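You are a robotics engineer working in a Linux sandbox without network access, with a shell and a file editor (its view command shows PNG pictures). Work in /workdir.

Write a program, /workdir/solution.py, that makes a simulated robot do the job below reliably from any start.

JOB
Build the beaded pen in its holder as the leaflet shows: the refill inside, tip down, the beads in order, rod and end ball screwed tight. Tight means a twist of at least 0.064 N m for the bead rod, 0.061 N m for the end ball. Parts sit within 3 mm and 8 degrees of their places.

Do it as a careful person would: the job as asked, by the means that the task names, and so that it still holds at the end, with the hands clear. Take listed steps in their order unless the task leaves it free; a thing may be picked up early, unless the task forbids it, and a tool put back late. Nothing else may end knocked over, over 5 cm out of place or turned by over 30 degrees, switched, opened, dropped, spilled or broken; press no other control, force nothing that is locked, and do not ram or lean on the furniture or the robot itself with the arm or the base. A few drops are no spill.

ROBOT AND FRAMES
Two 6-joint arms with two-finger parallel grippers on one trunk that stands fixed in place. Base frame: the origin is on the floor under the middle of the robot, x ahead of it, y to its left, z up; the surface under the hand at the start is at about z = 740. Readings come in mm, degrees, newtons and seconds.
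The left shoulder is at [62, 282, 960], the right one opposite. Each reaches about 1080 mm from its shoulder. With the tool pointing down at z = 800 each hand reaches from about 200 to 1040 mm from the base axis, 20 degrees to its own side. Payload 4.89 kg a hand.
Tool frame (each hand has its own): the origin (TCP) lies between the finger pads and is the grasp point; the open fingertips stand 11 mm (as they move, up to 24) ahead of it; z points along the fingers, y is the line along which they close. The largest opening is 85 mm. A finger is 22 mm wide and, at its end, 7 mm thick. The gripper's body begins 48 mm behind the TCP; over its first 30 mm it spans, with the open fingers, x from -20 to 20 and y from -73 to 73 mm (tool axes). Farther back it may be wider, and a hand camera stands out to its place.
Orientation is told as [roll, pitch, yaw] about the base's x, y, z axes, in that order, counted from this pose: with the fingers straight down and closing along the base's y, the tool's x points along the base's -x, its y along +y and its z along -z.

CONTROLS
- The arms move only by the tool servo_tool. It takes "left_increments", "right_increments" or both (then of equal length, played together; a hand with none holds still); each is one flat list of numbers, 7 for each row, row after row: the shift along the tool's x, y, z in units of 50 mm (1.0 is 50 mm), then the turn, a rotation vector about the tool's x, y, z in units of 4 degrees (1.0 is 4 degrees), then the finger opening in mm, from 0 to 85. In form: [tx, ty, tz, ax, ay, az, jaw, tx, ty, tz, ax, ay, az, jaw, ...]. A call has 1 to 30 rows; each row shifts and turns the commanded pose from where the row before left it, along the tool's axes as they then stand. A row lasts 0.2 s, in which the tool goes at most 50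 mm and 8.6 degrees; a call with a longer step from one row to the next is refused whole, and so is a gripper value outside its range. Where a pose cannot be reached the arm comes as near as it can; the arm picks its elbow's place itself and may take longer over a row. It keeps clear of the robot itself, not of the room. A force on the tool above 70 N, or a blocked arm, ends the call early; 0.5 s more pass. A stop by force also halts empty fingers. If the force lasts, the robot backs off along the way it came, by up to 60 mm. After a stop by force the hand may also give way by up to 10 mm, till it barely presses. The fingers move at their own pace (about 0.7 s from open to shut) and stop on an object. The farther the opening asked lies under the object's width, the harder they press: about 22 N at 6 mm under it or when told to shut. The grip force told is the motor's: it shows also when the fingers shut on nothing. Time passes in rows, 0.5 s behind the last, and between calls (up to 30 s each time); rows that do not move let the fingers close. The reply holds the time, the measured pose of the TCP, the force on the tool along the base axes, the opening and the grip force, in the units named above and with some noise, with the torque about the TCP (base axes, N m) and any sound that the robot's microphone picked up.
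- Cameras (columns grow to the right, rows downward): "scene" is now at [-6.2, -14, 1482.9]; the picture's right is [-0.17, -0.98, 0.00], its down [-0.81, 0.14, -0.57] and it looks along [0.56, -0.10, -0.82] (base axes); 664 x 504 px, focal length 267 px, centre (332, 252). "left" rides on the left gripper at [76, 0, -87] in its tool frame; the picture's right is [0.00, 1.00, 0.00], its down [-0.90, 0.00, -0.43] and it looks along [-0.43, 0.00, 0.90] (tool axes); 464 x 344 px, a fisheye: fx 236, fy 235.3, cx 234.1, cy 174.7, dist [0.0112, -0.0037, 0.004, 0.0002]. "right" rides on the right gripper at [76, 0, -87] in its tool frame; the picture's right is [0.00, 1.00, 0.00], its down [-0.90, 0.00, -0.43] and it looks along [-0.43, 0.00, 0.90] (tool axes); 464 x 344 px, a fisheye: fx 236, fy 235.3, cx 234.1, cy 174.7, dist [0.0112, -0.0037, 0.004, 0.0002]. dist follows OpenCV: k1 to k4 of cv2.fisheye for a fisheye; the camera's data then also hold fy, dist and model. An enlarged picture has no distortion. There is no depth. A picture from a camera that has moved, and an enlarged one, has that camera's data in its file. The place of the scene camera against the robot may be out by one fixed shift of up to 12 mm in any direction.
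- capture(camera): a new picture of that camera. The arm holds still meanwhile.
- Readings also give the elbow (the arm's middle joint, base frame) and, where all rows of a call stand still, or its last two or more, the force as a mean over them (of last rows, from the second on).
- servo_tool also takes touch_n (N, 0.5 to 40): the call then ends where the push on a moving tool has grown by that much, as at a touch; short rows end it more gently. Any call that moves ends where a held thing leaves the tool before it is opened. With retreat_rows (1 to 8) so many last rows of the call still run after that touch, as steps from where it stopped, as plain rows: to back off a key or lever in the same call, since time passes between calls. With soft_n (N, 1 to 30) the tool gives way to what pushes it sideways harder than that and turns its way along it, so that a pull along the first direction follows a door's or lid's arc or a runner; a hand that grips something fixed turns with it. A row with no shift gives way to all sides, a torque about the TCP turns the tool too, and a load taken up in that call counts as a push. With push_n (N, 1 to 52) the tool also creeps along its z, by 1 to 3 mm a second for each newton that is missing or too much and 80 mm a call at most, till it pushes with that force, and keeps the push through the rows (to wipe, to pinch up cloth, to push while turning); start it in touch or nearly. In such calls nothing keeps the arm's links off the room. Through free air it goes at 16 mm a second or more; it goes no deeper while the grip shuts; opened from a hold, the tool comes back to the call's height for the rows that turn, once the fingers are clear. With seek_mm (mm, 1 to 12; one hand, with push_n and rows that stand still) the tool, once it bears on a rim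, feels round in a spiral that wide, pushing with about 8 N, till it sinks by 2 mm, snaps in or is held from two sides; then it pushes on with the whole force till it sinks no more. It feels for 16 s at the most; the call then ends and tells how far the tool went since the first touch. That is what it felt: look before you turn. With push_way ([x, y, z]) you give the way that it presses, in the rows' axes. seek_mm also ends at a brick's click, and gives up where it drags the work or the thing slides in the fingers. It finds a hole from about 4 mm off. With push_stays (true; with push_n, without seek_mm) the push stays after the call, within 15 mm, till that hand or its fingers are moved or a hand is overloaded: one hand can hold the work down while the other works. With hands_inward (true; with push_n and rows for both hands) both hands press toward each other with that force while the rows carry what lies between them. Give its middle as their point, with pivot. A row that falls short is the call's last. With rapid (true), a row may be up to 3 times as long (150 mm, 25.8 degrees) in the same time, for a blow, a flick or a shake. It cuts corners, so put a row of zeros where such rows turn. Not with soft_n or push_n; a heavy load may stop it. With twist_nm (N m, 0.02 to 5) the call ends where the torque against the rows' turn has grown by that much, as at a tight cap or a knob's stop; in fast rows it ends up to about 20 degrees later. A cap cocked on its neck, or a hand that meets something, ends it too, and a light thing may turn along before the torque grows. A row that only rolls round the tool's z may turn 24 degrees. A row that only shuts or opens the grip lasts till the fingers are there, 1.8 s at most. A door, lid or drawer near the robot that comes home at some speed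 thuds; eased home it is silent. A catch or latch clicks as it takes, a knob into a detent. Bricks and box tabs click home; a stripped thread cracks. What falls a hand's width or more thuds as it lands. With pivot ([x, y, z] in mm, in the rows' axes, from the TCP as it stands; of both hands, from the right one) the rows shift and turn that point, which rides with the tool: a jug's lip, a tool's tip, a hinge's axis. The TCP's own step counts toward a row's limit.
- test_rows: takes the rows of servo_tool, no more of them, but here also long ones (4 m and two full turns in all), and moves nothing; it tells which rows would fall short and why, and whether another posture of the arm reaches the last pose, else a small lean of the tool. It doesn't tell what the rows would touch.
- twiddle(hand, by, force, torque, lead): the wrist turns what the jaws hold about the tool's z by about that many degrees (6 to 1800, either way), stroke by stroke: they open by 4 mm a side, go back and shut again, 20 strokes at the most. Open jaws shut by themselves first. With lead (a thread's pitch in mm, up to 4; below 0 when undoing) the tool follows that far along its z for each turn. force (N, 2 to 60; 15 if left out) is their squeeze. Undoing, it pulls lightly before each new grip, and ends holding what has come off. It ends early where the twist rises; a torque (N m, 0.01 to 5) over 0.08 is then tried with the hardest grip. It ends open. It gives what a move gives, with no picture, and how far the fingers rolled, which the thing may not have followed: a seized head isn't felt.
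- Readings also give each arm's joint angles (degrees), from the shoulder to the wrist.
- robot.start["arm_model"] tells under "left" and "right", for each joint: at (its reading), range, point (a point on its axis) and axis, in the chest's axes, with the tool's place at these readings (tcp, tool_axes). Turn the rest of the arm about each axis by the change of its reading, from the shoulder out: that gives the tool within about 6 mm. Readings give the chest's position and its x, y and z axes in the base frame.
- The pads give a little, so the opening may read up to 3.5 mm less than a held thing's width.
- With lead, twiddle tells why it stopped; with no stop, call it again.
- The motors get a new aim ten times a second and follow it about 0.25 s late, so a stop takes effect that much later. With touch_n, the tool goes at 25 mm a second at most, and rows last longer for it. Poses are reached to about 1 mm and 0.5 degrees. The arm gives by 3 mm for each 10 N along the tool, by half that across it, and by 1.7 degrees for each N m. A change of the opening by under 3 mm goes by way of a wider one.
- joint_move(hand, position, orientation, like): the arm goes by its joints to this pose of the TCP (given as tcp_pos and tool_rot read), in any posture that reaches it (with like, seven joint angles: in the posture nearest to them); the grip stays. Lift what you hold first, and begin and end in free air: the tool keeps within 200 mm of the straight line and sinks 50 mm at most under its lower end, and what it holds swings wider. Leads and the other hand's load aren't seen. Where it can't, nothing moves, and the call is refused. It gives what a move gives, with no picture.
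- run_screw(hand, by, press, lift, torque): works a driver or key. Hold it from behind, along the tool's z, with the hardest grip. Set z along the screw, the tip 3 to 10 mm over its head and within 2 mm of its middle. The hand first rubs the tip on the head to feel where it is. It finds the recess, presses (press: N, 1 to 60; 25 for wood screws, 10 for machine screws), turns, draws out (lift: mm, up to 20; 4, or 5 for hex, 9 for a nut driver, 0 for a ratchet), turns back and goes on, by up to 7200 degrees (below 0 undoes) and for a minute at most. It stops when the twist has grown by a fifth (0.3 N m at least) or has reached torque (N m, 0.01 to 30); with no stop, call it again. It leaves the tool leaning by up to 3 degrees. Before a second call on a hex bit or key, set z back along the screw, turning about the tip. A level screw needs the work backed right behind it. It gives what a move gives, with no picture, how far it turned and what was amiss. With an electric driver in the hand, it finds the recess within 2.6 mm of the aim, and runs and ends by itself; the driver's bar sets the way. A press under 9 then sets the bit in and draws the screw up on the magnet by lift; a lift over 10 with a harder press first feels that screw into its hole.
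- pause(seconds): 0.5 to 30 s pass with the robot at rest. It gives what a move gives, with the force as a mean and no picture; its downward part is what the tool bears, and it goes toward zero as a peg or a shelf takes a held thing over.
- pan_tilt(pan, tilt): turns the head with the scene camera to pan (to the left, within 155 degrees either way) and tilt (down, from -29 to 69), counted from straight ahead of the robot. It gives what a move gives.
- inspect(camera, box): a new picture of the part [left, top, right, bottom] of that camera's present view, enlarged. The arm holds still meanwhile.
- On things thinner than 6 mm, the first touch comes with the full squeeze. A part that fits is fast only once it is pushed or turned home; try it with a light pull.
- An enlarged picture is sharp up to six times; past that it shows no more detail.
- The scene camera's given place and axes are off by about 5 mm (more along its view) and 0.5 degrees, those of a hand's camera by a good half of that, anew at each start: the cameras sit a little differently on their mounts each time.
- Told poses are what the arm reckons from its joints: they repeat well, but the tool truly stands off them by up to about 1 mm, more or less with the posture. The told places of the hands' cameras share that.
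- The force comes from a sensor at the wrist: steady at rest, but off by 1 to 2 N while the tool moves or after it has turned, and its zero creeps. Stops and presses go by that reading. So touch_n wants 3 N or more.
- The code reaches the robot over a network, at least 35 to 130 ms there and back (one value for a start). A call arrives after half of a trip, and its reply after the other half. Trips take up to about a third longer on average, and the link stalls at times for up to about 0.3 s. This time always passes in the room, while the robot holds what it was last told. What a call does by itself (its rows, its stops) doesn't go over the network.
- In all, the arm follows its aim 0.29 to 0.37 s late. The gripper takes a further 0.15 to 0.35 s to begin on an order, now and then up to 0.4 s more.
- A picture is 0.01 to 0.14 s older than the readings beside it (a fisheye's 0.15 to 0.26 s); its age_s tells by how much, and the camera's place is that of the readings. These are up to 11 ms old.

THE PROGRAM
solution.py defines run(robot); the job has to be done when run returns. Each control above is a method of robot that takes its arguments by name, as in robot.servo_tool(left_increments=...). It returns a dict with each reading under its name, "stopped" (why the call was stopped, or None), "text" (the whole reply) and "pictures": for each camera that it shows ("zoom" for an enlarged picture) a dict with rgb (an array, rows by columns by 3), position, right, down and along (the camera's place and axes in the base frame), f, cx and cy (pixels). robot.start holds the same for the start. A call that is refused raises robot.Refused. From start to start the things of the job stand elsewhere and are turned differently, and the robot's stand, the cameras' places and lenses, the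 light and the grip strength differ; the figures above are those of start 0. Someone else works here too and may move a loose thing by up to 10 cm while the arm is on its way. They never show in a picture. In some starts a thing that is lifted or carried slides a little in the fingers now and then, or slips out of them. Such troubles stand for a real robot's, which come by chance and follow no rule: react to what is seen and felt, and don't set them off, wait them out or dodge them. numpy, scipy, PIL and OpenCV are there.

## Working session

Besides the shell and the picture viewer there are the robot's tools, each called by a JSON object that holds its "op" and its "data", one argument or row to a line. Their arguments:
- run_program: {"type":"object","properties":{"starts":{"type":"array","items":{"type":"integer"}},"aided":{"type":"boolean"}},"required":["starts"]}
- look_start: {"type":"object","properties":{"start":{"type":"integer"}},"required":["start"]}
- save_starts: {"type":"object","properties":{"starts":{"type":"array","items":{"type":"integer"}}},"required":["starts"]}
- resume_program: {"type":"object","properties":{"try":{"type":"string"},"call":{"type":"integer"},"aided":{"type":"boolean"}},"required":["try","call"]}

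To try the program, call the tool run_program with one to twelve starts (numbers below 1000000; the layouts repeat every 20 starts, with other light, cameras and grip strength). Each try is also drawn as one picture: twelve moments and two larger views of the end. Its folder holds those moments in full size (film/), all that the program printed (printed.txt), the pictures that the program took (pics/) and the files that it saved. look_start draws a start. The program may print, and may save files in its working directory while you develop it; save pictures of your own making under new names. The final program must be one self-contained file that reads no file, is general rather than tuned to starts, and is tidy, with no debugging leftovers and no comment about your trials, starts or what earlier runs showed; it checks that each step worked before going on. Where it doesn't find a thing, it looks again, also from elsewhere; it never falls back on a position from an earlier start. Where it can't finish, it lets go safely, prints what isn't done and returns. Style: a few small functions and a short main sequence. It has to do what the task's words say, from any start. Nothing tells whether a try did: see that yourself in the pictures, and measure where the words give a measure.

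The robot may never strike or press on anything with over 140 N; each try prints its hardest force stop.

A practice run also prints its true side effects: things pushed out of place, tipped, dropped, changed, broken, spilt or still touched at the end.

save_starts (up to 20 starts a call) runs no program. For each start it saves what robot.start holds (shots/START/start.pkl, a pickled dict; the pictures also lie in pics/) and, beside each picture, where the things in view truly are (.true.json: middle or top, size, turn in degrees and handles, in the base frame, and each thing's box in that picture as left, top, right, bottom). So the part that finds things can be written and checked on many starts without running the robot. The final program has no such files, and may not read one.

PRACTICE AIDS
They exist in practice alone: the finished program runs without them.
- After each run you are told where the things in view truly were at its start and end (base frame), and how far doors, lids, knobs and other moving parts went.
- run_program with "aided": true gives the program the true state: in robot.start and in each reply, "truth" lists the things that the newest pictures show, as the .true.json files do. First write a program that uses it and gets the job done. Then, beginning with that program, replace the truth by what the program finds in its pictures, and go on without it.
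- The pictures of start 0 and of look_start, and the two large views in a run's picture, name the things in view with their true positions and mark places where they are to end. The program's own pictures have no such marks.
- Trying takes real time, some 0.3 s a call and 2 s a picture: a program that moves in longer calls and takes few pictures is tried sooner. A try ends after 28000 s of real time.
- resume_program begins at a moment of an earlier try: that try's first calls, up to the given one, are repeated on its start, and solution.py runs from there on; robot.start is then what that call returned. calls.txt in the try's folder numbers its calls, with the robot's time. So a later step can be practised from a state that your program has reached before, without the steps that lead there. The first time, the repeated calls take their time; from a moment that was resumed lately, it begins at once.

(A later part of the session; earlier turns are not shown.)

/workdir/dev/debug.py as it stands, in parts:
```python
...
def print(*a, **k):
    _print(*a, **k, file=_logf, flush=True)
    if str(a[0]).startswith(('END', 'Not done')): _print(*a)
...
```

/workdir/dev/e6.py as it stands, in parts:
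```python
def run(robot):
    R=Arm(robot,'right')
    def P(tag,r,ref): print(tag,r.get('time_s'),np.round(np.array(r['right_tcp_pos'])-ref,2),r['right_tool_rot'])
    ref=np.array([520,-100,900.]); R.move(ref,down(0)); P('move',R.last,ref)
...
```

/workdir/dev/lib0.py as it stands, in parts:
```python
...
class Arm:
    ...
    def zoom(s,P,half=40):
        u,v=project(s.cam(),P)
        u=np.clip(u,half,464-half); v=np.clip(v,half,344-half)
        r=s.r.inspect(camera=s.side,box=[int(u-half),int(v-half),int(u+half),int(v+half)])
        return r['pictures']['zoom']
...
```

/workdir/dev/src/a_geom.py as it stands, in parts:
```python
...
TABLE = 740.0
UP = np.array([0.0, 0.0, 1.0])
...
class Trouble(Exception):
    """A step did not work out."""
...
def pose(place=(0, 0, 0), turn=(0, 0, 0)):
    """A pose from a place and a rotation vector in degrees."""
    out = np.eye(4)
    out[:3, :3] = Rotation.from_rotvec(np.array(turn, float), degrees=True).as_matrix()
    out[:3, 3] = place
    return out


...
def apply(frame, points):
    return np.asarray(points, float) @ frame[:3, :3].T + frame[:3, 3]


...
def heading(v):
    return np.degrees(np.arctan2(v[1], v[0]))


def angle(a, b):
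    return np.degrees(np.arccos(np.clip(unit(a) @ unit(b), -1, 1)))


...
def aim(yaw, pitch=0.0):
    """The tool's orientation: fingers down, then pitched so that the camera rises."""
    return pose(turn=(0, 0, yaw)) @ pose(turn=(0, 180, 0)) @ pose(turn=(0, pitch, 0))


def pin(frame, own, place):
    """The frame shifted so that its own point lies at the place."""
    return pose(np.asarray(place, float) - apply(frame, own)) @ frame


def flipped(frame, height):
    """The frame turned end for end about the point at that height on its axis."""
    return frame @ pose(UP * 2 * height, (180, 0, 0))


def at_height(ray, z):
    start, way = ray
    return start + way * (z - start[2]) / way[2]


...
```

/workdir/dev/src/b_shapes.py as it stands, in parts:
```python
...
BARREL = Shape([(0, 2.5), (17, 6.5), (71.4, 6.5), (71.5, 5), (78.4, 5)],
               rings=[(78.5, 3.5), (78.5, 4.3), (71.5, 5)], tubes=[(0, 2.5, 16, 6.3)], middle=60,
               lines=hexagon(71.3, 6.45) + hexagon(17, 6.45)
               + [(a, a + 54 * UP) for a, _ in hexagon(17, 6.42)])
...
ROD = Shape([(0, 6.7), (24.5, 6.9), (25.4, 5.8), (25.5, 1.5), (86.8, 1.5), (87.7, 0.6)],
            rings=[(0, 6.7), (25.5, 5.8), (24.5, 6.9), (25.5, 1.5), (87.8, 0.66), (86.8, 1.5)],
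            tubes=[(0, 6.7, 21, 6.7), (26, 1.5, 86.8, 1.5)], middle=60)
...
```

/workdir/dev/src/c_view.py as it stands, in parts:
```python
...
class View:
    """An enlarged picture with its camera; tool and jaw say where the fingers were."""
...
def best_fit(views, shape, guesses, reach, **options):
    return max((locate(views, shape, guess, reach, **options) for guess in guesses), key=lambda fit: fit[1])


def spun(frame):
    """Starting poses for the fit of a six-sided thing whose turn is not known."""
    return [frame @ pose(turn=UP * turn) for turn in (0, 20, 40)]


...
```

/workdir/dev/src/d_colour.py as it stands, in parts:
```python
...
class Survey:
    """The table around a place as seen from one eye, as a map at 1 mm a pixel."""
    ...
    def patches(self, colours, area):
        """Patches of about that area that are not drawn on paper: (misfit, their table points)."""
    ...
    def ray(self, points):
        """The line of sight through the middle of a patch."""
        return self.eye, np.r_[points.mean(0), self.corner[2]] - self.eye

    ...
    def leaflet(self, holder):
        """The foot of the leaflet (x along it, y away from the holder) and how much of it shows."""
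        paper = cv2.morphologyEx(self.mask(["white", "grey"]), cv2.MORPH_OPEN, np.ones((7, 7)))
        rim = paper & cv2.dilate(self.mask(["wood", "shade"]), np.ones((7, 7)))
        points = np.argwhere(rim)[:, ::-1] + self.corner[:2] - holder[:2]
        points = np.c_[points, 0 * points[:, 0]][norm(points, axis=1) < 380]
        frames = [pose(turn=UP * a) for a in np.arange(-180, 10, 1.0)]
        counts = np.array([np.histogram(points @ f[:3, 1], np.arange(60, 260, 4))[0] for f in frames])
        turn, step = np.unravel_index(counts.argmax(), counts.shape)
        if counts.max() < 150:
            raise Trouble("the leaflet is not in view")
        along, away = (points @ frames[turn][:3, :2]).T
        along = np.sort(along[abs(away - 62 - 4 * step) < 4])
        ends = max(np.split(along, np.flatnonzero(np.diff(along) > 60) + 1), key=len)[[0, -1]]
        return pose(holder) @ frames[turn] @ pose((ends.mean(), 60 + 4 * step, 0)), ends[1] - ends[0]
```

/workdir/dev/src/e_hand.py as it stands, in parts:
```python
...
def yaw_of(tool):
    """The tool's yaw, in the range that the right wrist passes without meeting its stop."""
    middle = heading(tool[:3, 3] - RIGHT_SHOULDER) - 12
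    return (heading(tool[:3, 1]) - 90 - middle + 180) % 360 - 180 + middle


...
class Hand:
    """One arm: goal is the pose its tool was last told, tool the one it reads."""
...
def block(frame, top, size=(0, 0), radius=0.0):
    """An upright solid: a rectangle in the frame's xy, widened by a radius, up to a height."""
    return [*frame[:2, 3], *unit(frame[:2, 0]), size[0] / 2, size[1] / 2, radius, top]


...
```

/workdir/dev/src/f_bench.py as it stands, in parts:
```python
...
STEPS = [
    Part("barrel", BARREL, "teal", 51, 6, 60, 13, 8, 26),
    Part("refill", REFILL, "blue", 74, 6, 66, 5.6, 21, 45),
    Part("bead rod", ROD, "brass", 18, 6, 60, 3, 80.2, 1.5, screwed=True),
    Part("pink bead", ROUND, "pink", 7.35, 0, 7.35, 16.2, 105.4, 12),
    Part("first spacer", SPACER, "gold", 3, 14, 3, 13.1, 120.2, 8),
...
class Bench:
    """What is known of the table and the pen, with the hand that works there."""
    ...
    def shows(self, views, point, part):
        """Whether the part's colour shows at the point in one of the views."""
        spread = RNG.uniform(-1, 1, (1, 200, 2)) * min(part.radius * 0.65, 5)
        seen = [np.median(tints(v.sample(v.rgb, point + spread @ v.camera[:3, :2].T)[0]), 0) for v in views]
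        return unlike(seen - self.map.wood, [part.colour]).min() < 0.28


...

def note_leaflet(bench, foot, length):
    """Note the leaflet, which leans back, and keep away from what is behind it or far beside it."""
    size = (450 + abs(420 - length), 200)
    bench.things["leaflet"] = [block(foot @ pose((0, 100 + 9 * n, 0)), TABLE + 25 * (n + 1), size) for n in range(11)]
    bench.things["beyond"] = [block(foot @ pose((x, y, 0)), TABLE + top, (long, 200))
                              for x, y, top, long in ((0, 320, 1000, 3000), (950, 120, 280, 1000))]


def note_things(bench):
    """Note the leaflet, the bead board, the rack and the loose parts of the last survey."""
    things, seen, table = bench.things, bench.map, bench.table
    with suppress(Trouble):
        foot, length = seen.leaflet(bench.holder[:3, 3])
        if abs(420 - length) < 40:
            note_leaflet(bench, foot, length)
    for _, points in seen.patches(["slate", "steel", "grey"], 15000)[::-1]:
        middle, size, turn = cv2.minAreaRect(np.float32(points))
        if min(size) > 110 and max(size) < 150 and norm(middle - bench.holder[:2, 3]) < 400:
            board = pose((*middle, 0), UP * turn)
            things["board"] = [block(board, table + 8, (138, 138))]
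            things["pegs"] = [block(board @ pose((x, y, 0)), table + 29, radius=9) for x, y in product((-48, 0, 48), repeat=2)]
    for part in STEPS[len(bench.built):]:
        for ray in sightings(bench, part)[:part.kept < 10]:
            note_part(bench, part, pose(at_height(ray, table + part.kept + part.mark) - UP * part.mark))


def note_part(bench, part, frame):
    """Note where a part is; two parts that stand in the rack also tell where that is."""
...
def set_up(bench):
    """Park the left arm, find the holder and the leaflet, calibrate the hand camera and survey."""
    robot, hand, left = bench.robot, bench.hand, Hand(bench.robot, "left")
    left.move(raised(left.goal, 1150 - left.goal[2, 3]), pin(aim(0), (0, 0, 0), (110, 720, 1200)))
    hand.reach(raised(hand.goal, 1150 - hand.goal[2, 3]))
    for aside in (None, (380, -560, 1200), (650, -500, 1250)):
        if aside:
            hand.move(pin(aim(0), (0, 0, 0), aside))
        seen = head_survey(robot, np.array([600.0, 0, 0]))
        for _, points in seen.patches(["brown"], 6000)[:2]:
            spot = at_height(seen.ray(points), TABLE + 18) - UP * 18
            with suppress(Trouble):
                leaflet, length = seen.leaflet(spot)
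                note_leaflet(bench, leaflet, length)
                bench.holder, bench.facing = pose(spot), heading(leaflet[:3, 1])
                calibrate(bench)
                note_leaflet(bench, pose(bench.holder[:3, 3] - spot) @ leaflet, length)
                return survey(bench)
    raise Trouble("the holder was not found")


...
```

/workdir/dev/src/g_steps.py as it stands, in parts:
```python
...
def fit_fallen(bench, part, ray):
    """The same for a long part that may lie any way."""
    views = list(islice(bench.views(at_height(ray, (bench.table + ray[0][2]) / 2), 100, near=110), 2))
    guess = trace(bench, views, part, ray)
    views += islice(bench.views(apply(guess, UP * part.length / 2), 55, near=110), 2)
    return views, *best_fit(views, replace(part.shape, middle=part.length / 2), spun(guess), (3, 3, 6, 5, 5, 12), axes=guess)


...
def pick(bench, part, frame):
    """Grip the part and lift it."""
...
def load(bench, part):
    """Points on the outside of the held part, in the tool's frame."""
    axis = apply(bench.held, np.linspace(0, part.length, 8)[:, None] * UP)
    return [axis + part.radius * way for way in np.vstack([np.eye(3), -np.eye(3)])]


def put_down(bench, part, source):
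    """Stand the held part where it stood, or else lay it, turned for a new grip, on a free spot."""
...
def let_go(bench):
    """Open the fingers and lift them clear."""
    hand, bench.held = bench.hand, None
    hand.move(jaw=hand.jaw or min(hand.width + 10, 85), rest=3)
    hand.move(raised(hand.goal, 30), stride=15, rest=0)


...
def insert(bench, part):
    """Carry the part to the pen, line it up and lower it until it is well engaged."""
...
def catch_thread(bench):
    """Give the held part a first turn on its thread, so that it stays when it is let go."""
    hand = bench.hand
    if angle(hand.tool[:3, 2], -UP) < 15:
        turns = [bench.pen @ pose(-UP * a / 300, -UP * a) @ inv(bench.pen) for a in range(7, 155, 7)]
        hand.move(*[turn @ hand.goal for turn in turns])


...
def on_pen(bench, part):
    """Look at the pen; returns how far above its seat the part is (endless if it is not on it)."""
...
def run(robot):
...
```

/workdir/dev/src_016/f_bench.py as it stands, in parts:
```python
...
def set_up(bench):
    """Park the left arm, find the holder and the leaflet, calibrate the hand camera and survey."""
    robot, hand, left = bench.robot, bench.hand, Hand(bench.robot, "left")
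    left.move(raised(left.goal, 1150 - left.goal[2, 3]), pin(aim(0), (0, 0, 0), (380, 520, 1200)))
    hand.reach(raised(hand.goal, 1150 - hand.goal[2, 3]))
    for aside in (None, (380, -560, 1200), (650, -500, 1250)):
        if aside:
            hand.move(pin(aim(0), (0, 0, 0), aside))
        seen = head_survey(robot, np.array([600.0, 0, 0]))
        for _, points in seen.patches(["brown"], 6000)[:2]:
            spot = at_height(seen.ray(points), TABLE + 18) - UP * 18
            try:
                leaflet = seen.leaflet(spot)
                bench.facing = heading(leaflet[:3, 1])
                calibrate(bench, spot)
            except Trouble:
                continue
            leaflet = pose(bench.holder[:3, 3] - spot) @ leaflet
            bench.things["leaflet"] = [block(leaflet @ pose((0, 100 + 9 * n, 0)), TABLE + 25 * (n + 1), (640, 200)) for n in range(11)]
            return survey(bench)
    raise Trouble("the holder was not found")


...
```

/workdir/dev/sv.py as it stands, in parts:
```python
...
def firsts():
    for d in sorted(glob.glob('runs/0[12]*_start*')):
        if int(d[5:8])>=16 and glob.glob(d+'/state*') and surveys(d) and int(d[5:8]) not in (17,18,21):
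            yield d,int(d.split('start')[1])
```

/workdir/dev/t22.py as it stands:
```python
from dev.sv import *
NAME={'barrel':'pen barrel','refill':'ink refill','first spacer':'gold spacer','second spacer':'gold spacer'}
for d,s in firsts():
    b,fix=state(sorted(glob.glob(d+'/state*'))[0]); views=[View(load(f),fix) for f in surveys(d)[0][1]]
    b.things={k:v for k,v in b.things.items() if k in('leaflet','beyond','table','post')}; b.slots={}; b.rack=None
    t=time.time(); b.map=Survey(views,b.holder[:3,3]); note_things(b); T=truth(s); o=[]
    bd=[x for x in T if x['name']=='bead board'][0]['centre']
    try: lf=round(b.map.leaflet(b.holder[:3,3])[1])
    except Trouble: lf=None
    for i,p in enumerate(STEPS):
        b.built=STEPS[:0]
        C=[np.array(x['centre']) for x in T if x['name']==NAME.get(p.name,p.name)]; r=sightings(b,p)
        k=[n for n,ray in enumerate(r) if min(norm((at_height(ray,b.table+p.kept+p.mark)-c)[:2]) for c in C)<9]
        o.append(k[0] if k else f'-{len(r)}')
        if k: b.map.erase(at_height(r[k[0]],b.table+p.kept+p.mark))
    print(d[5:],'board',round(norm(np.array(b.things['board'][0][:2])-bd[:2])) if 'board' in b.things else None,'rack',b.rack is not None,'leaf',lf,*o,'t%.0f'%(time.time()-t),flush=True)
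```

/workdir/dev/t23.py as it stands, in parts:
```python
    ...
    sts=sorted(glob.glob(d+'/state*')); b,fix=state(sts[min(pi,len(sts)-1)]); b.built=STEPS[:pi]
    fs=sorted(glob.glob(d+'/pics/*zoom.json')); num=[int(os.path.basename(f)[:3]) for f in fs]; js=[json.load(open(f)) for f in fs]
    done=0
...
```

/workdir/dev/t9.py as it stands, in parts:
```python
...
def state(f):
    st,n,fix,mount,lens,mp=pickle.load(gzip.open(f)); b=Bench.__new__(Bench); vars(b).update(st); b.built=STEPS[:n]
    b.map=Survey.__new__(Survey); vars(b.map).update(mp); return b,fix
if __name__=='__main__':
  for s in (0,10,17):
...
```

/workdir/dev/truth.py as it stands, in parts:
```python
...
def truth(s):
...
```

View /workdir/pics/m.png

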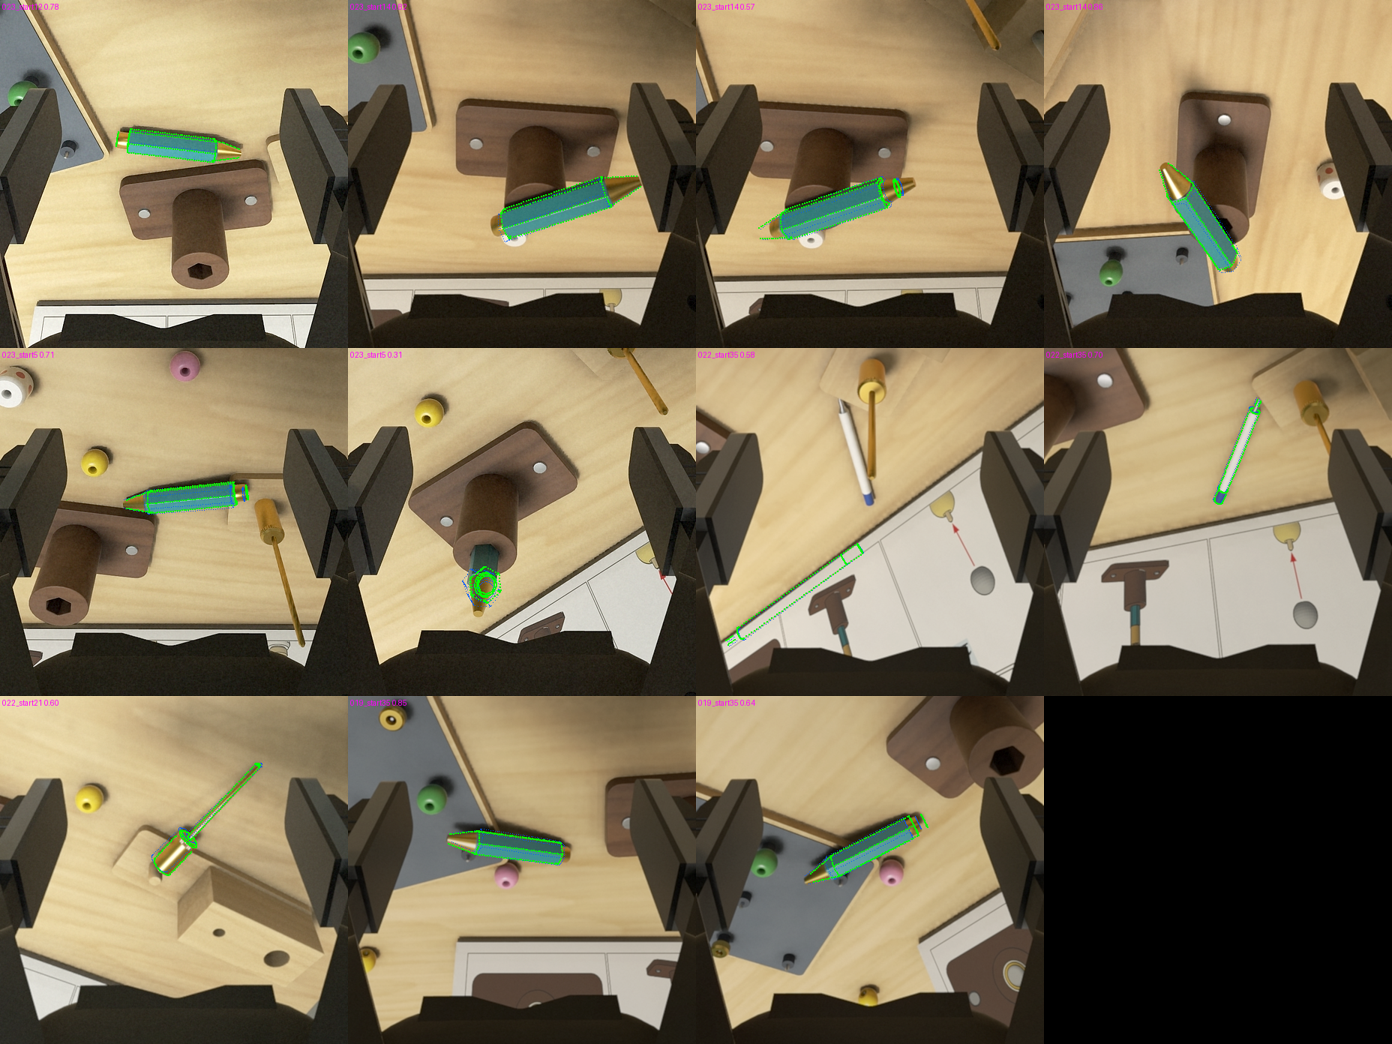

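```bash
cd /workdir; cat > dev/tmp.py <<'EOF'
from dev.ed import *
sub('g_steps.py', '''    return views, *best_fit(views, replace(part.shape, middle=part.length / 2), spun(guess), (3, 3, 6, 5, 5, 12), axes=guess)''',
'''    guesses = spun(guess) + spun(flipped(guess, 44)) if part.shape is BARREL else [guess]      # its ends look alike
    return views, *best_fit(views, replace(part.shape, middle=part.length / 2), guesses, (3, 3, 6, 5, 5, 12), axes=guess)''')
EOF
python -m dev.tmp; cat > dev/t24.py <<'EOF'
from dev.sv import *
for d in sorted(glob.glob('runs/0[12]*_start*')):
    if int(d[5:8]) not in (10,16,19,22,23,24): continue
    s=int(d.split('start')[1]); fs=sorted(glob.glob(d+'/pics/*zoom.json'))[:4]; T=truth(s)
    seen=Survey([View(load(f)) for f in fs],np.array([600.,0,0]))
    H=[x for x in T if 'holder' in x['name']][0]['centre']; L=[x for x in T if 'leaflet' in x['name']][0]; o=[]
    for _,pts in seen.patches(['brown'],6000)[:2]:
        spot=at_height(seen.ray(pts),TABLE+18)-UP*18
        try:
            lf,ln=seen.leaflet(spot); o.append((round(norm((spot-H)[:2])),round(ln),round((heading(lf[:3,0])-L['yaw']+90)%180-90),(inv(lf)@np.r_[L['centre'],1])[:2].round()))
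        except Trouble: o.append((round(norm((spot-H)[:2])),None))
    print(d[5:],*o,flush=True)
EOF
python -m dev.t24 & sed -i "s/'table','post')/'table')/" dev/t22.py; python -m dev.t22 > /tmp/t22.txt; wait; cat /tmp/t22.txt
```

```text
016_start0 board 2 rack True leaf 421 0 0 0 0 0 0 0 0 1 t4
016_start10 board 3 rack True leaf 420 0 0 0 0 0 0 0 0 1 t3
016_start17 board 1 rack True leaf 349 0 0 0 0 0 0 0 0 0 t3
019_start22 board 2 rack True leaf 383 0 0 0 0 0 0 0 0 1 t3
019_start26 board 1 rack True leaf 422 0 0 0 1 0 0 0 0 1 t3
019_start29 board 3 rack True leaf 421 0 0 0 0 0 0 0 0 0 t3
019_start30 board 1 rack True leaf 418 0 0 0 0 0 0 0 0 1 t3
019_start33 board 1 rack True leaf 37 0 0 0 0 0 0 0 0 1 t3
019_start35 board 3 rack True leaf 328 0 0 0 0 0 0 0 0 0 t3
019_start37 board 2 rack True leaf 335 0 0 0 0 0 0 0 0 0 t3
022_start21 board 2 rack True leaf 421 0 0 0 0 0 0 0 0 0 t3
022_start23 board 3 rack True leaf 348 0 0 0 0 0 0 0 0 1 t3
022_start24 board 2 rack True leaf None 0 0 0 0 0 0 0 0 2 t3
022_start26 board 2 rack True leaf 423 0 0 0 0 0 0 0 0 1 t3
022_start27 board 1 rack True leaf 293 0 0 0 0 0 0 0 0 0 t3
022_start28 board 2 rack True leaf 343 0 0 1 0 0 0 0 0 2 t3
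022_start29 board 3 rack True leaf 421 0 0 0 0 0 0 0 0 1 t3
022_start31 board 1 rack True leaf 347 0 0 0 0 0 0 0 0 2 t3
022_start33 board 2 rack True leaf None 0 0 0 0 0 0 0 0 1 t3
022_start35 board 3 rack True leaf 352 0 0 0 0 0 0 0 0 1 t3
023_start12 board 2 rack True leaf 421 0 0 0 0 0 0 0 0 3 t3
023_start14 board 1 rack True leaf 347 0 0 0 1 0 0 0 0 0 t3
023_start5 board 1 rack True leaf 329 0 0 0 0 0 0 0 0 1 t3
024_start10 board 2 rack True leaf 387 0 0 0 0 0 0 0 0 1 t3
024_start16 board 1 rack True leaf 383 0 0 0 0 0 0 0 0 3 t3
024_start18 board 3 rack True leaf 62 0 0 1 0 0 0 0 0 0 t3
024_start19 board 3 rack True leaf 416 0 0 0 0 0 0 0 0 0 t3
024_start2 board 2 rack True leaf 419 0 0 0 0 0 0 0 1 0 t3
024_start9 board 2 rack True leaf 421 0 0 0 0 0 0 0 0 0 t3Traceback (most recent call last):
  File "<frozen runpy>", line 203, in _run_module_as_main
  File "<frozen runpy>", line 88, in _run_code
  File "/workdir/dev/t24.py", line 6, in <module>
    H=[x for x in T if 'holder' in x['name']][0]['centre']; L=[x for x in T if 'leaflet' in x['name']][0]; o=[]
      ~~~~~~~~~~~~~~~~~~~~~~~~~~~~~~~~~~~~~~~^^^
IndexError: list index out of range
```

```bash
cd /workdir; python -c "
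from dev.truth import truth
for s in range(20): print(s,[ (t['name'],t['centre']) for t in truth(s) if 'hold' in t['name'] or 'socket' in t['name']])" | head -22; sed -i "s/H=\[x for x in T if 'holder' in x\['name'\]\]\[0\]\['centre'\]/H=next((x['centre'] for x in T if 'holder' in x['name']),[0,0,0])/" dev/t24.py; python -m dev.t24
```

```text
0 []
1 []
2 []
3 []
4 []
5 []
6 []
7 []
8 []
9 []
10 []
11 []
12 []
13 []
14 []
15 []
16 []
17 []
18 []
19 []
010_start10 (656, None) (562, 415, -1, array([ -3., 110.]))
010_start11 (488, 426, 1, array([-4., 86.])) (897, 307, 87, array([-81., 224.]))
010_start13 (208, None) (521, 414, 0, array([ 11., 108.]))
010_start15 (558, 424, 0, array([ 4., 99.])) (921, 215, 75, array([ 27., -80.]))
010_start17 (566, 417, 0, array([13., 98.])) (942, 218, 74, array([ 28., -67.]))
010_start2 (597, 410, 0, array([  3., 117.])) (261, None)
010_start4 (543, 422, 1, array([ 11., 107.])) (896, None)
010_start6 (478, 412, 0, array([ -3., 108.])) (241, None)
010_start7 (701, 418, 1, array([ -1., 105.])) (323, None)
010_start9 (578, 416, 0, array([  5., 111.])) (397, 55, -32, array([215., 423.]))
016_start0 (744, 185, -87, array([-269., -450.])) (601, 416, 0, array([-7., 96.]))
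016_start10 (663, None) (562, 415, 0, array([ -2., 112.]))
016_start17 (566, 417, 0, array([13., 98.])) (942, 200, 74, array([ 20., -67.]))
019_start22 (608, 412, -1, array([ 13., 101.])) (811, 338, 71, array([ 145., -217.]))
019_start26 (488, 419, 0, array([-6., 93.])) (398, None)
019_start27 (696, 416, 1, array([  7., 101.])) (969, None)
019_start29 (577, 416, 1, array([ -2., 114.])) (263, None)
019_start30 (627, None) (575, 424, 1, array([-10.,  93.]))
019_start33 (555, 420, 0, array([-7., 92.])) (217, None)
019_start35 (573, 425, 0, array([-3., 82.])) (938, 200, 71, array([ 35., -70.]))
019_start37 (558, 412, 0, array([  4., 110.])) (931, 197, 70, array([  6., -67.]))
022_start21 (599, 422, 0, array([-12.,  97.])) (220, None)
022_start23 (600, 414, 0, array([ 0., 97.])) (239, None)
022_start24 (565, 419, 1, array([  3., 102.])) (238, None)
022_start26 (488, 419, 0, array([-6., 93.])) (399, None)
022_start27 (696, 416, 1, array([  7., 101.])) (970, None)
022_start28 (591, 423, 0, array([ 2., 99.])) (882, 192, 64, array([ 30., -91.]))
022_start29 (578, 415, 1, array([ -1., 114.])) (272, None)
022_start31 (480, 417, 0, array([  2., 103.])) (341, None)
022_start33 (555, 420, 0, array([-7., 91.])) (217, None)
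022_start35 (573, 425, 0, array([-3., 82.])) (939, 221, 71, array([ 46., -70.]))
023_start12 (578, 416, 0, array([  5., 118.])) (899, 129, -1, array([ -85., -402.]))
023_start14 (867, 278, 65, array([  4., -96.])) (562, 416, 1, array([ -6., 100.]))
023_start5 (617, 409, 0, array([ 17., 118.])) (233, None)
024_start10 (662, None) (562, 416, -1, array([ -3., 110.]))
024_start16 (654, 414, 0, array([ 19., 100.])) (251, None)
024_start18 (906, 200, 59, array([ 42., -76.])) (555, 419, 0, array([ 2., 89.]))
024_start19 (630, 416, 0, array([15., 94.])) (857, 274, 76, array([  94., -209.]))
024_start2 (597, 409, 0, array([  3., 117.])) (556, None)
024_start9 (579, 415, 0, array([  5., 109.])) (272, None)
```

```bash
cd /workdir; cat > dev/tmp.py <<'EOF'
from dev.ed import *
sub('f_bench.py', '''        for _, points in seen.patches(["brown"], 6000)[:2]:''', '''        for _, points in seen.patches(["brown"], 6000)[:3]:''',
'''def note_leaflet(bench, foot, length):
    """Note the leaflet, which leans back, and keep away from what is behind it or far beside it."""
    size = (450 + abs(420 - length), 200)
    bench.things["leaflet"] = [block(foot @ pose((0, 100 + 9 * n, 0)), TABLE + 25 * (n + 1), size) for n in range(11)]''',
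'''def note_leaflet(bench, foot):
    """Note the leaflet, which leans back, and keep away from what is behind it or far beside it."""
    bench.things["leaflet"] = [block(foot @ pose((0, 100 + 9 * n, 0)), TABLE + 25 * (n + 1), (460, 200)) for n in range(11)]''',
'''        foot, length = seen.leaflet(bench.holder[:3, 3])
        if abs(420 - length) < 40:
            note_leaflet(bench, foot, length)
''', '''        note_leaflet(bench, seen.leaflet(bench.holder[:3, 3]))
''',
'''                leaflet, length = seen.leaflet(spot)
                note_leaflet(bench, leaflet, length)''', '''                leaflet = seen.leaflet(spot)
                note_leaflet(bench, leaflet)''', 'pose(bench.holder[:3, 3] - spot) @ leaflet, length)', 'pose(bench.holder[:3, 3] - spot) @ leaflet)')
sub('d_colour.py', '''"""The foot of the leaflet (x along it, y away from the holder) and how much of it shows."""''', '''"""The middle of the leaflet's foot, with x along it and y away from the holder."""''',
'''        if counts.max() < 150:
            raise Trouble("the leaflet is not in view")
        along, away''', '''        along, away''',
'''        ends = max(np.split(along, np.flatnonzero(np.diff(along) > 60) + 1), key=len)[[0, -1]]
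        return pose(holder) @ frames[turn] @ pose((ends.mean(), 60 + 4 * step, 0)), ends[1] - ends[0]''',
'''        foot = max(np.split(along, np.flatnonzero(np.diff(along) > 60) + 1), key=len)
        if len(foot) < 150 or abs(np.ptp(foot) - 420) > 40:
            raise Trouble("the leaflet is not in view")
        return pose(holder) @ frames[turn] @ pose(((foot[0] + foot[-1]) / 2, 60 + 4 * step, 0))''')
EOF
python -m dev.tmp; dev/build.sh
```

```text
1242 solution.py
```

{"op": "run_program", "data": {
  "starts": [39,50,42]
}}

```text
start 39: the program crashed; ended at 257 s after 135 calls; force stops 0; side effects: none; picture: runs/025_start39/film.png
truly, at the start (base frame, mm): pen barrel middle [475.0, 124.0, 785.0], turned -76.0 degrees; ink refill middle [487.0, 80.0, 785.0], turned -76.0 degrees; pink bead middle [896.0, -70.0, 747.0], turned 7.0 degrees; gold spacer middle [668.0, -115.0, 757.0], turned -45.0 degrees; dotted bead middle [804.0, -47.0, 748.0], turned 120.0 degrees; gold spacer middle [770.0, -146.0, 757.0], turned -45.0 degrees; yellow bead middle [552.0, -60.0, 747.0], turned 27.0 degrees; bead rod middle [498.0, 35.0, 790.0], turned -76.0 degrees; end ball middle [702.0, -148.0, 760.0], turned -45.0 degrees; beaded pen leaflet middle [808.0, 285.0, 873.0], turned -62.0 degrees; purple bead middle [735.0, -181.0, 761.0], turned -45.0 degrees; pen parts rack middle [486.0, 81.0, 758.0], turned -76.0 degrees; green bead middle [703.0, -80.0, 761.0], turned -45.0 degrees; bead board middle [737.0, -113.0, 749.0], turned -45.0 degrees; green tape middle [858.0, -337.0, 749.0], turned -155.0 degrees; eraser middle [911.0, -284.0, 748.0], turned -37.0 degrees
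truly, at the end (base frame, mm): pen barrel middle [636.0, 42.0, 787.0], turned -47.0 degrees; ink refill middle [636.0, 41.0, 800.0], turned -79.0 degrees; pink bead middle [896.0, -70.0, 747.0], turned 7.0 degrees; gold spacer middle [668.0, -115.0, 757.0], turned -45.0 degrees; dotted bead middle [804.0, -47.0, 748.0], turned 120.0 degrees; gold spacer middle [770.0, -146.0, 757.0], turned -45.0 degrees; yellow bead middle [552.0, -60.0, 747.0], turned 27.0 degrees; bead rod middle [636.0, 42.0, 864.0], turned -32.0 degrees; end ball middle [702.0, -148.0, 760.0], turned -45.0 degrees; bead board middle [737.0, -113.0, 749.0], turned -45.0 degrees; green bead middle [703.0, -80.0, 761.0], turned -45.0 degrees; purple bead middle [735.0, -181.0, 761.0], turned -45.0 degrees; notepad middle [964.0, -231.0, 748.0], turned -49.0 degrees; blue ribbon spool middle [1092.0, 52.0, 754.0], turned 135.0 degrees; eraser middle [911.0, -284.0, 748.0], turned -37.0 degrees; beaded pen leaflet middle [808.0, 285.0, 873.0], turned -62.0 degrees
truly, parts that move: club box left back ear turns from 90 (shut) to 0 (open) degrees: 0 at the start, 0 to 0 on the way, 0 at the end
Traceback (most recent call last):
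  File "solution.py", line 1242, in run
    t0 = _time.time(); _run(_Robot(robot)); print('END built', len(_S['bench'].built), 'troubles', _S['trouble'], 'calls', _S['calls'], 'time', _S['t'], 'real %.0f' % (_time.time() - t0), 'cpu %.0f' % _time.process_time())
                       ~~~~^^^^^^^^^^^^^^^
  File "solution.py", line 1147, in run
    add(bench, part)
    ~~~^^^^^^^^^^^^^
  File "solution.py", line 1217, in g
    try: r = f(bench, *a, **k)
             ~^^^^^^^^^^^^^^^^
  File "solution.py", line 1133, in add
    put_on(bench, part, afresh=attempt > 0)
    ~~~~~~^^^^^^^^^^^^^^^^^^^^^^^^^^^^^^^^^
  File "solution.py", line 1084, in put_on
    pick(bench, part, source)
    ~~~~^^^^^^^^^^^^^^^^^^^^^
  File "solution.py", line 1217, in g
    try: r = f(bench, *a, **k)
             ~^^^^^^^^^^^^^^^^
  File "solution.py", line 942, in pick
    hand, (grip, part) = bench.hand, approach(bench, part, frame)
                                     ~~~~~~~~^^^^^^^^^^^^^^^^^^^^
  File "solution.py", line 933, in approach
    for way in [part] + [replace(part, width=part.length, hold=part.length / 2)] * (part.length < 80):
                        ~~~~~~~~~~~~~~~~~~~~~~~~~~~~~~~~~~~~~~~~~~~~~~~~~~~~~~~~~^~~~~~~~~~~~~~~~~~~~
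TypeError: can't multiply sequence by non-int of type 'numpy.bool'

start 50: the program crashed; ended at 254 s after 134 calls; force stops 0; side effects: none; picture: runs/025_start50/film.png
truly, at the start (base frame, mm): pen barrel middle [389.0, 89.0, 785.0], turned -22.0 degrees; ink refill middle [432.0, 73.0, 785.0], turned -22.0 degrees; pink bead middle [737.0, 36.0, 748.0], turned 79.0 degrees; gold spacer middle [579.0, -28.0, 757.0], turned -45.0 degrees; dotted bead middle [722.0, -155.0, 748.0], turned 118.0 degrees; gold spacer middle [681.0, -59.0, 757.0], turned -45.0 degrees; yellow bead middle [503.0, 75.0, 748.0], turned -55.0 degrees; bead rod middle [474.0, 54.0, 790.0], turned -22.0 degrees; end ball middle [612.0, -62.0, 760.0], turned -45.0 degrees; beaded pen leaflet middle [736.0, 227.0, 873.0], turned -37.0 degrees; green tape middle [788.0, -266.0, 749.0], turned -155.0 degrees; purple bead middle [645.0, -95.0, 761.0], turned -45.0 degrees; eraser middle [841.0, -213.0, 748.0], turned -37.0 degrees; club box left front ear middle [846.0, -336.0, 741.0], turned to -0.0 degrees (shut 90.0, open 0.0); pen parts rack middle [431.0, 72.0, 758.0], turned -22.0 degrees; green bead middle [614.0, 7.0, 761.0], turned -45.0 degrees
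truly, at the end (base frame, mm): pen barrel middle [565.0, 112.0, 787.0], turned -50.0 degrees; ink refill middle [564.0, 112.0, 800.0], turned -29.0 degrees; pink bead middle [737.0, 36.0, 748.0], turned 79.0 degrees; gold spacer middle [579.0, -28.0, 757.0], turned -45.0 degrees; dotted bead middle [722.0, -155.0, 748.0], turned 118.0 degrees; gold spacer middle [681.0, -59.0, 757.0], turned -45.0 degrees; yellow bead middle [503.0, 75.0, 748.0], turned -55.0 degrees; bead rod middle [565.0, 112.0, 864.0], turned 12.0 degrees; end ball middle [612.0, -62.0, 760.0], turned -45.0 degrees; notepad middle [894.0, -160.0, 748.0], turned -49.0 degrees; bead board middle [647.0, -26.0, 749.0], turned -45.0 degrees; purple bead middle [645.0, -95.0, 761.0], turned -45.0 degrees; eraser middle [841.0, -213.0, 748.0], turned -37.0 degrees; green bead middle [614.0, 7.0, 761.0], turned -45.0 degrees; beaded pen leaflet middle [736.0, 227.0, 873.0], turned -37.0 degrees; green tape middle [788.0, -266.0, 749.0], turned -155.0 degrees
truly, parts that move: club box left front ear turns from 90 (shut) to 0 (open) degrees: -0 at the start, -0 to -0 on the way, -0 at the end; club box left side turns from 90 (shut) to 0 (open) degrees: 0 at the start, 0 to 0 on the way, 0 at the end
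Traceback (most recent call last):
  File "solution.py", line 1242, in run
    t0 = _time.time(); _run(_Robot(robot)); print('END built', len(_S['bench'].built), 'troubles', _S['trouble'], 'calls', _S['calls'], 'time', _S['t'], 'real %.0f' % (_time.time() - t0), 'cpu %.0f' % _time.process_time())
                       ~~~~^^^^^^^^^^^^^^^
  File "solution.py", line 1147, in run
    add(bench, part)
    ~~~^^^^^^^^^^^^^
  File "solution.py", line 1217, in g
    try: r = f(bench, *a, **k)
             ~^^^^^^^^^^^^^^^^
  File "solution.py", line 1133, in add
    put_on(bench, part, afresh=attempt > 0)
    ~~~~~~^^^^^^^^^^^^^^^^^^^^^^^^^^^^^^^^^
  File "solution.py", line 1084, in put_on
    pick(bench, part, source)
    ~~~~^^^^^^^^^^^^^^^^^^^^^
  File "solution.py", line 1217, in g
    try: r = f(bench, *a, **k)
             ~^^^^^^^^^^^^^^^^
  File "solution.py", line 942, in pick
    hand, (grip, part) = bench.hand, approach(bench, part, frame)
                                     ~~~~~~~~^^^^^^^^^^^^^^^^^^^^
  File "solution.py", line 933, in approach
    for way in [part] + [replace(part, width=part.length, hold=part.length / 2)] * (part.length < 80):
                        ~~~~~~~~~~~~~~~~~~~~~~~~~~~~~~~~~~~~~~~~~~~~~~~~~~~~~~~~~^~~~~~~~~~~~~~~~~~~~
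TypeError: can't multiply sequence by non-int of type 'numpy.bool'

start 42: the program crashed; ended at 257 s after 136 calls; force stops 0; side effects: none; picture: runs/025_start42/film.png
truly, at the start (base frame, mm): pen barrel middle [488.0, 197.0, 785.0], turned -67.0 degrees; ink refill middle [507.0, 156.0, 785.0], turned -67.0 degrees; pink bead middle [545.0, 284.0, 747.0], turned -141.0 degrees; dotted bead middle [563.0, 68.0, 748.0], turned 114.0 degrees; yellow bead middle [813.0, -66.0, 747.0], turned -176.0 degrees; bead rod middle [524.0, 113.0, 790.0], turned -67.0 degrees; beaded pen leaflet middle [731.0, 332.0, 873.0], turned -51.0 degrees; green bead middle [696.0, -1.0, 761.0], turned -10.0 degrees; pen parts rack middle [506.0, 156.0, 758.0], turned -67.0 degrees; purple bead middle [780.0, -67.0, 761.0], turned -10.0 degrees; bead board middle [742.0, -9.0, 749.0], turned -10.0 degrees; green tape middle [823.0, -231.0, 749.0], turned -155.0 degrees
truly, at the end (base frame, mm): pen barrel middle [600.0, 148.0, 787.0], turned -49.0 degrees; ink refill middle [600.0, 148.0, 800.0], turned -70.0 degrees; pink bead middle [545.0, 284.0, 747.0], turned -141.0 degrees; dotted bead middle [563.0, 68.0, 748.0], turned 114.0 degrees; yellow bead middle [813.0, -66.0, 747.0], turned -176.0 degrees; bead rod middle [600.0, 148.0, 864.0], turned -34.0 degrees; pen parts rack middle [506.0, 155.0, 758.0], turned -67.0 degrees; beaded pen leaflet middle [731.0, 332.0, 873.0], turned -51.0 degrees; green bead middle [696.0, -1.0, 761.0], turned -10.0 degrees; bead board middle [742.0, -9.0, 749.0], turned -10.0 degrees
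Traceback (most recent call last):
  File "solution.py", line 1242, in run
    t0 = _time.time(); _run(_Robot(robot)); print('END built', len(_S['bench'].built), 'troubles', _S['trouble'], 'calls', _S['calls'], 'time', _S['t'], 'real %.0f' % (_time.time() - t0), 'cpu %.0f' % _time.process_time())
                       ~~~~^^^^^^^^^^^^^^^
  File "solution.py", line 1147, in run
    add(bench, part)
    ~~~^^^^^^^^^^^^^
  File "solution.py", line 1217, in g
    try: r = f(bench, *a, **k)
             ~^^^^^^^^^^^^^^^^
  File "solution.py", line 1133, in add
    put_on(bench, part, afresh=attempt > 0)
    ~~~~~~^^^^^^^^^^^^^^^^^^^^^^^^^^^^^^^^^
  File "solution.py", line 1084, in put_on
    pick(bench, part, source)
    ~~~~^^^^^^^^^^^^^^^^^^^^^
  File "solution.py", line 1217, in g
    try: r = f(bench, *a, **k)
             ~^^^^^^^^^^^^^^^^
  File "solution.py", line 942, in pick
    hand, (grip, part) = bench.hand, approach(bench, part, frame)
                                     ~~~~~~~~^^^^^^^^^^^^^^^^^^^^
  File "solution.py", line 933, in approach
    for way in [part] + [replace(part, width=part.length, hold=part.length / 2)] * (part.length < 80):
                        ~~~~~~~~~~~~~~~~~~~~~~~~~~~~~~~~~~~~~~~~~~~~~~~~~~~~~~~~~^~~~~~~~~~~~~~~~~~~~
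TypeError: can't multiply sequence by non-int of type 'numpy.bool'
```

```bash
cd /workdir; cat > dev/tmp.py <<'EOF'
from dev.ed import *
sub('g_steps.py', "for way in [part] + [replace(part, width=part.length, hold=part.length / 2)] * (part.length < 80):",
 "for way in [part] if part.shape is ROD else [part, replace(part, width=part.length, hold=part.length / 2)]:")
EOF
python -m dev.tmp; cat > dev/t25.py <<'EOF'
# offline mock: exercises the code paths with a fake arm
from dev.sv import *
import pickle as pk, dev.vt as V
G=V.run.__globals__
class Fake:
    class Refused(Exception): pass
    def __init__(s):
        s.start=pk.load(open('shots/19/start.pkl','rb')); s.T=pose(s.start['right_tcp_pos'])@aim(0); s.w=85; s.size=0
    def reply(s):
        R=Rotation.from_matrix((s.T@inv(aim(0)))[:3,:3]).as_euler('xyz',degrees=True)
        return dict(right_tcp_pos=list(s.T[:3,3]),right_tool_rot=list(R),right_gripper_width=s.w,stopped=None,text='')
    def servo_tool(s,right_increments,**k):
        for r in np.reshape(right_increments,(-1,7)):
            assert norm(r[:3])<=1 and norm(r[3:6])*4<=8.6 and 0<=r[6]<=85
            s.T=s.T@pose(r[:3]*50,r[3:6]*4); s.w=max(r[6],s.size)
        return s.reply()
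    def test_rows(s,**k): return dict(text='ok')
    def twiddle(s,**k): return {**s.reply(),'stopped':'twist'}
    def inspect(s,camera,box):
        C=s.T@hand.mount
        return dict(pictures=dict(zoom=dict(rgb=np.random.randint(0,255,(128,128,3)),position=C[:3,3],right=C[:3,0],down=C[:3,1],along=C[:3,2],f=100,cx=64,cy=64)))
def mock(d,k=0):
    global hand
    b,fix=state(sorted(glob.glob(d+'/state*'))[k]); b.robot=Fake(); hand=b.hand=Hand(b.robot,'right'); b.map.edges=np.zeros((1100,1100,2))
    return b
def show(b,p):
    t=b.hand.tool; h=b.held
    return f'yaw {yaw_of(t)-b.facing:.0f} pitch {np.degrees(np.arcsin(t[2,0])):.0f} at {t[:3,3]} held {apply(h,UP*p.hold)} {h[:3,2]}'
if __name__=='__main__':
    G['locate']=lambda views,shape,guess,*a,**k:(guess,.65)
    Bench.shows=lambda *a:True
    for p in STEPS:
        b=mock('runs/025_start39'); b.built=STEPS[:STEPS.index(p)]
        ray=(np.array([560,-80,751.]),np.array([.1,.1,1]))
        for fit in ([fit_standing,fit_fallen] if p.long else [fit_bead]): fit(b,p,ray)
        for name,fr in (('up',pose((520,-120,740))),('lying',pin(pose(turn=(0,90,0)),UP*p.hold,(520,-120,740+p.radius))),('down',flipped(pose((520,-120,740)),p.length/2))):
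            t=time.time(); note_part(b,p,fr); b.robot.size=0; 
            oa=G['approach']
            def ap(*a):
                r=oa(*a); b.robot.size=r[1].width; return r
            G['approach']=ap
            try:
                pick(b,p,fr); o=show(b,p)
                try: insert(b,p); catch_thread(b); o+=' inserted'
                except Trouble as e: o+=f' [{e}]'
                put_down(b,p,fr); o+='\n      down '+show(b,p)+' axis %.0f'%angle((b.hand.tool@b.held)[:3,2],UP); let_go(b); on_pen(b,p)
            except Trouble as e: o=f'TROUBLE {e}'
            G['approach']=oa
            print(p.name,name,o,'t%.0f'%(time.time()-t),flush=True)
EOF
python -m dev.t25
```

```text
Traceback (most recent call last):
  File "/workdir/dev/t25.py", line 44, in <module>
    try: insert(b,p); catch_thread(b); o+=' inserted'
         ~~~~~~^^^^^
  File "<string>", line 1056, in insert
TypeError: load() takes 1 positional argument but 2 were given
```

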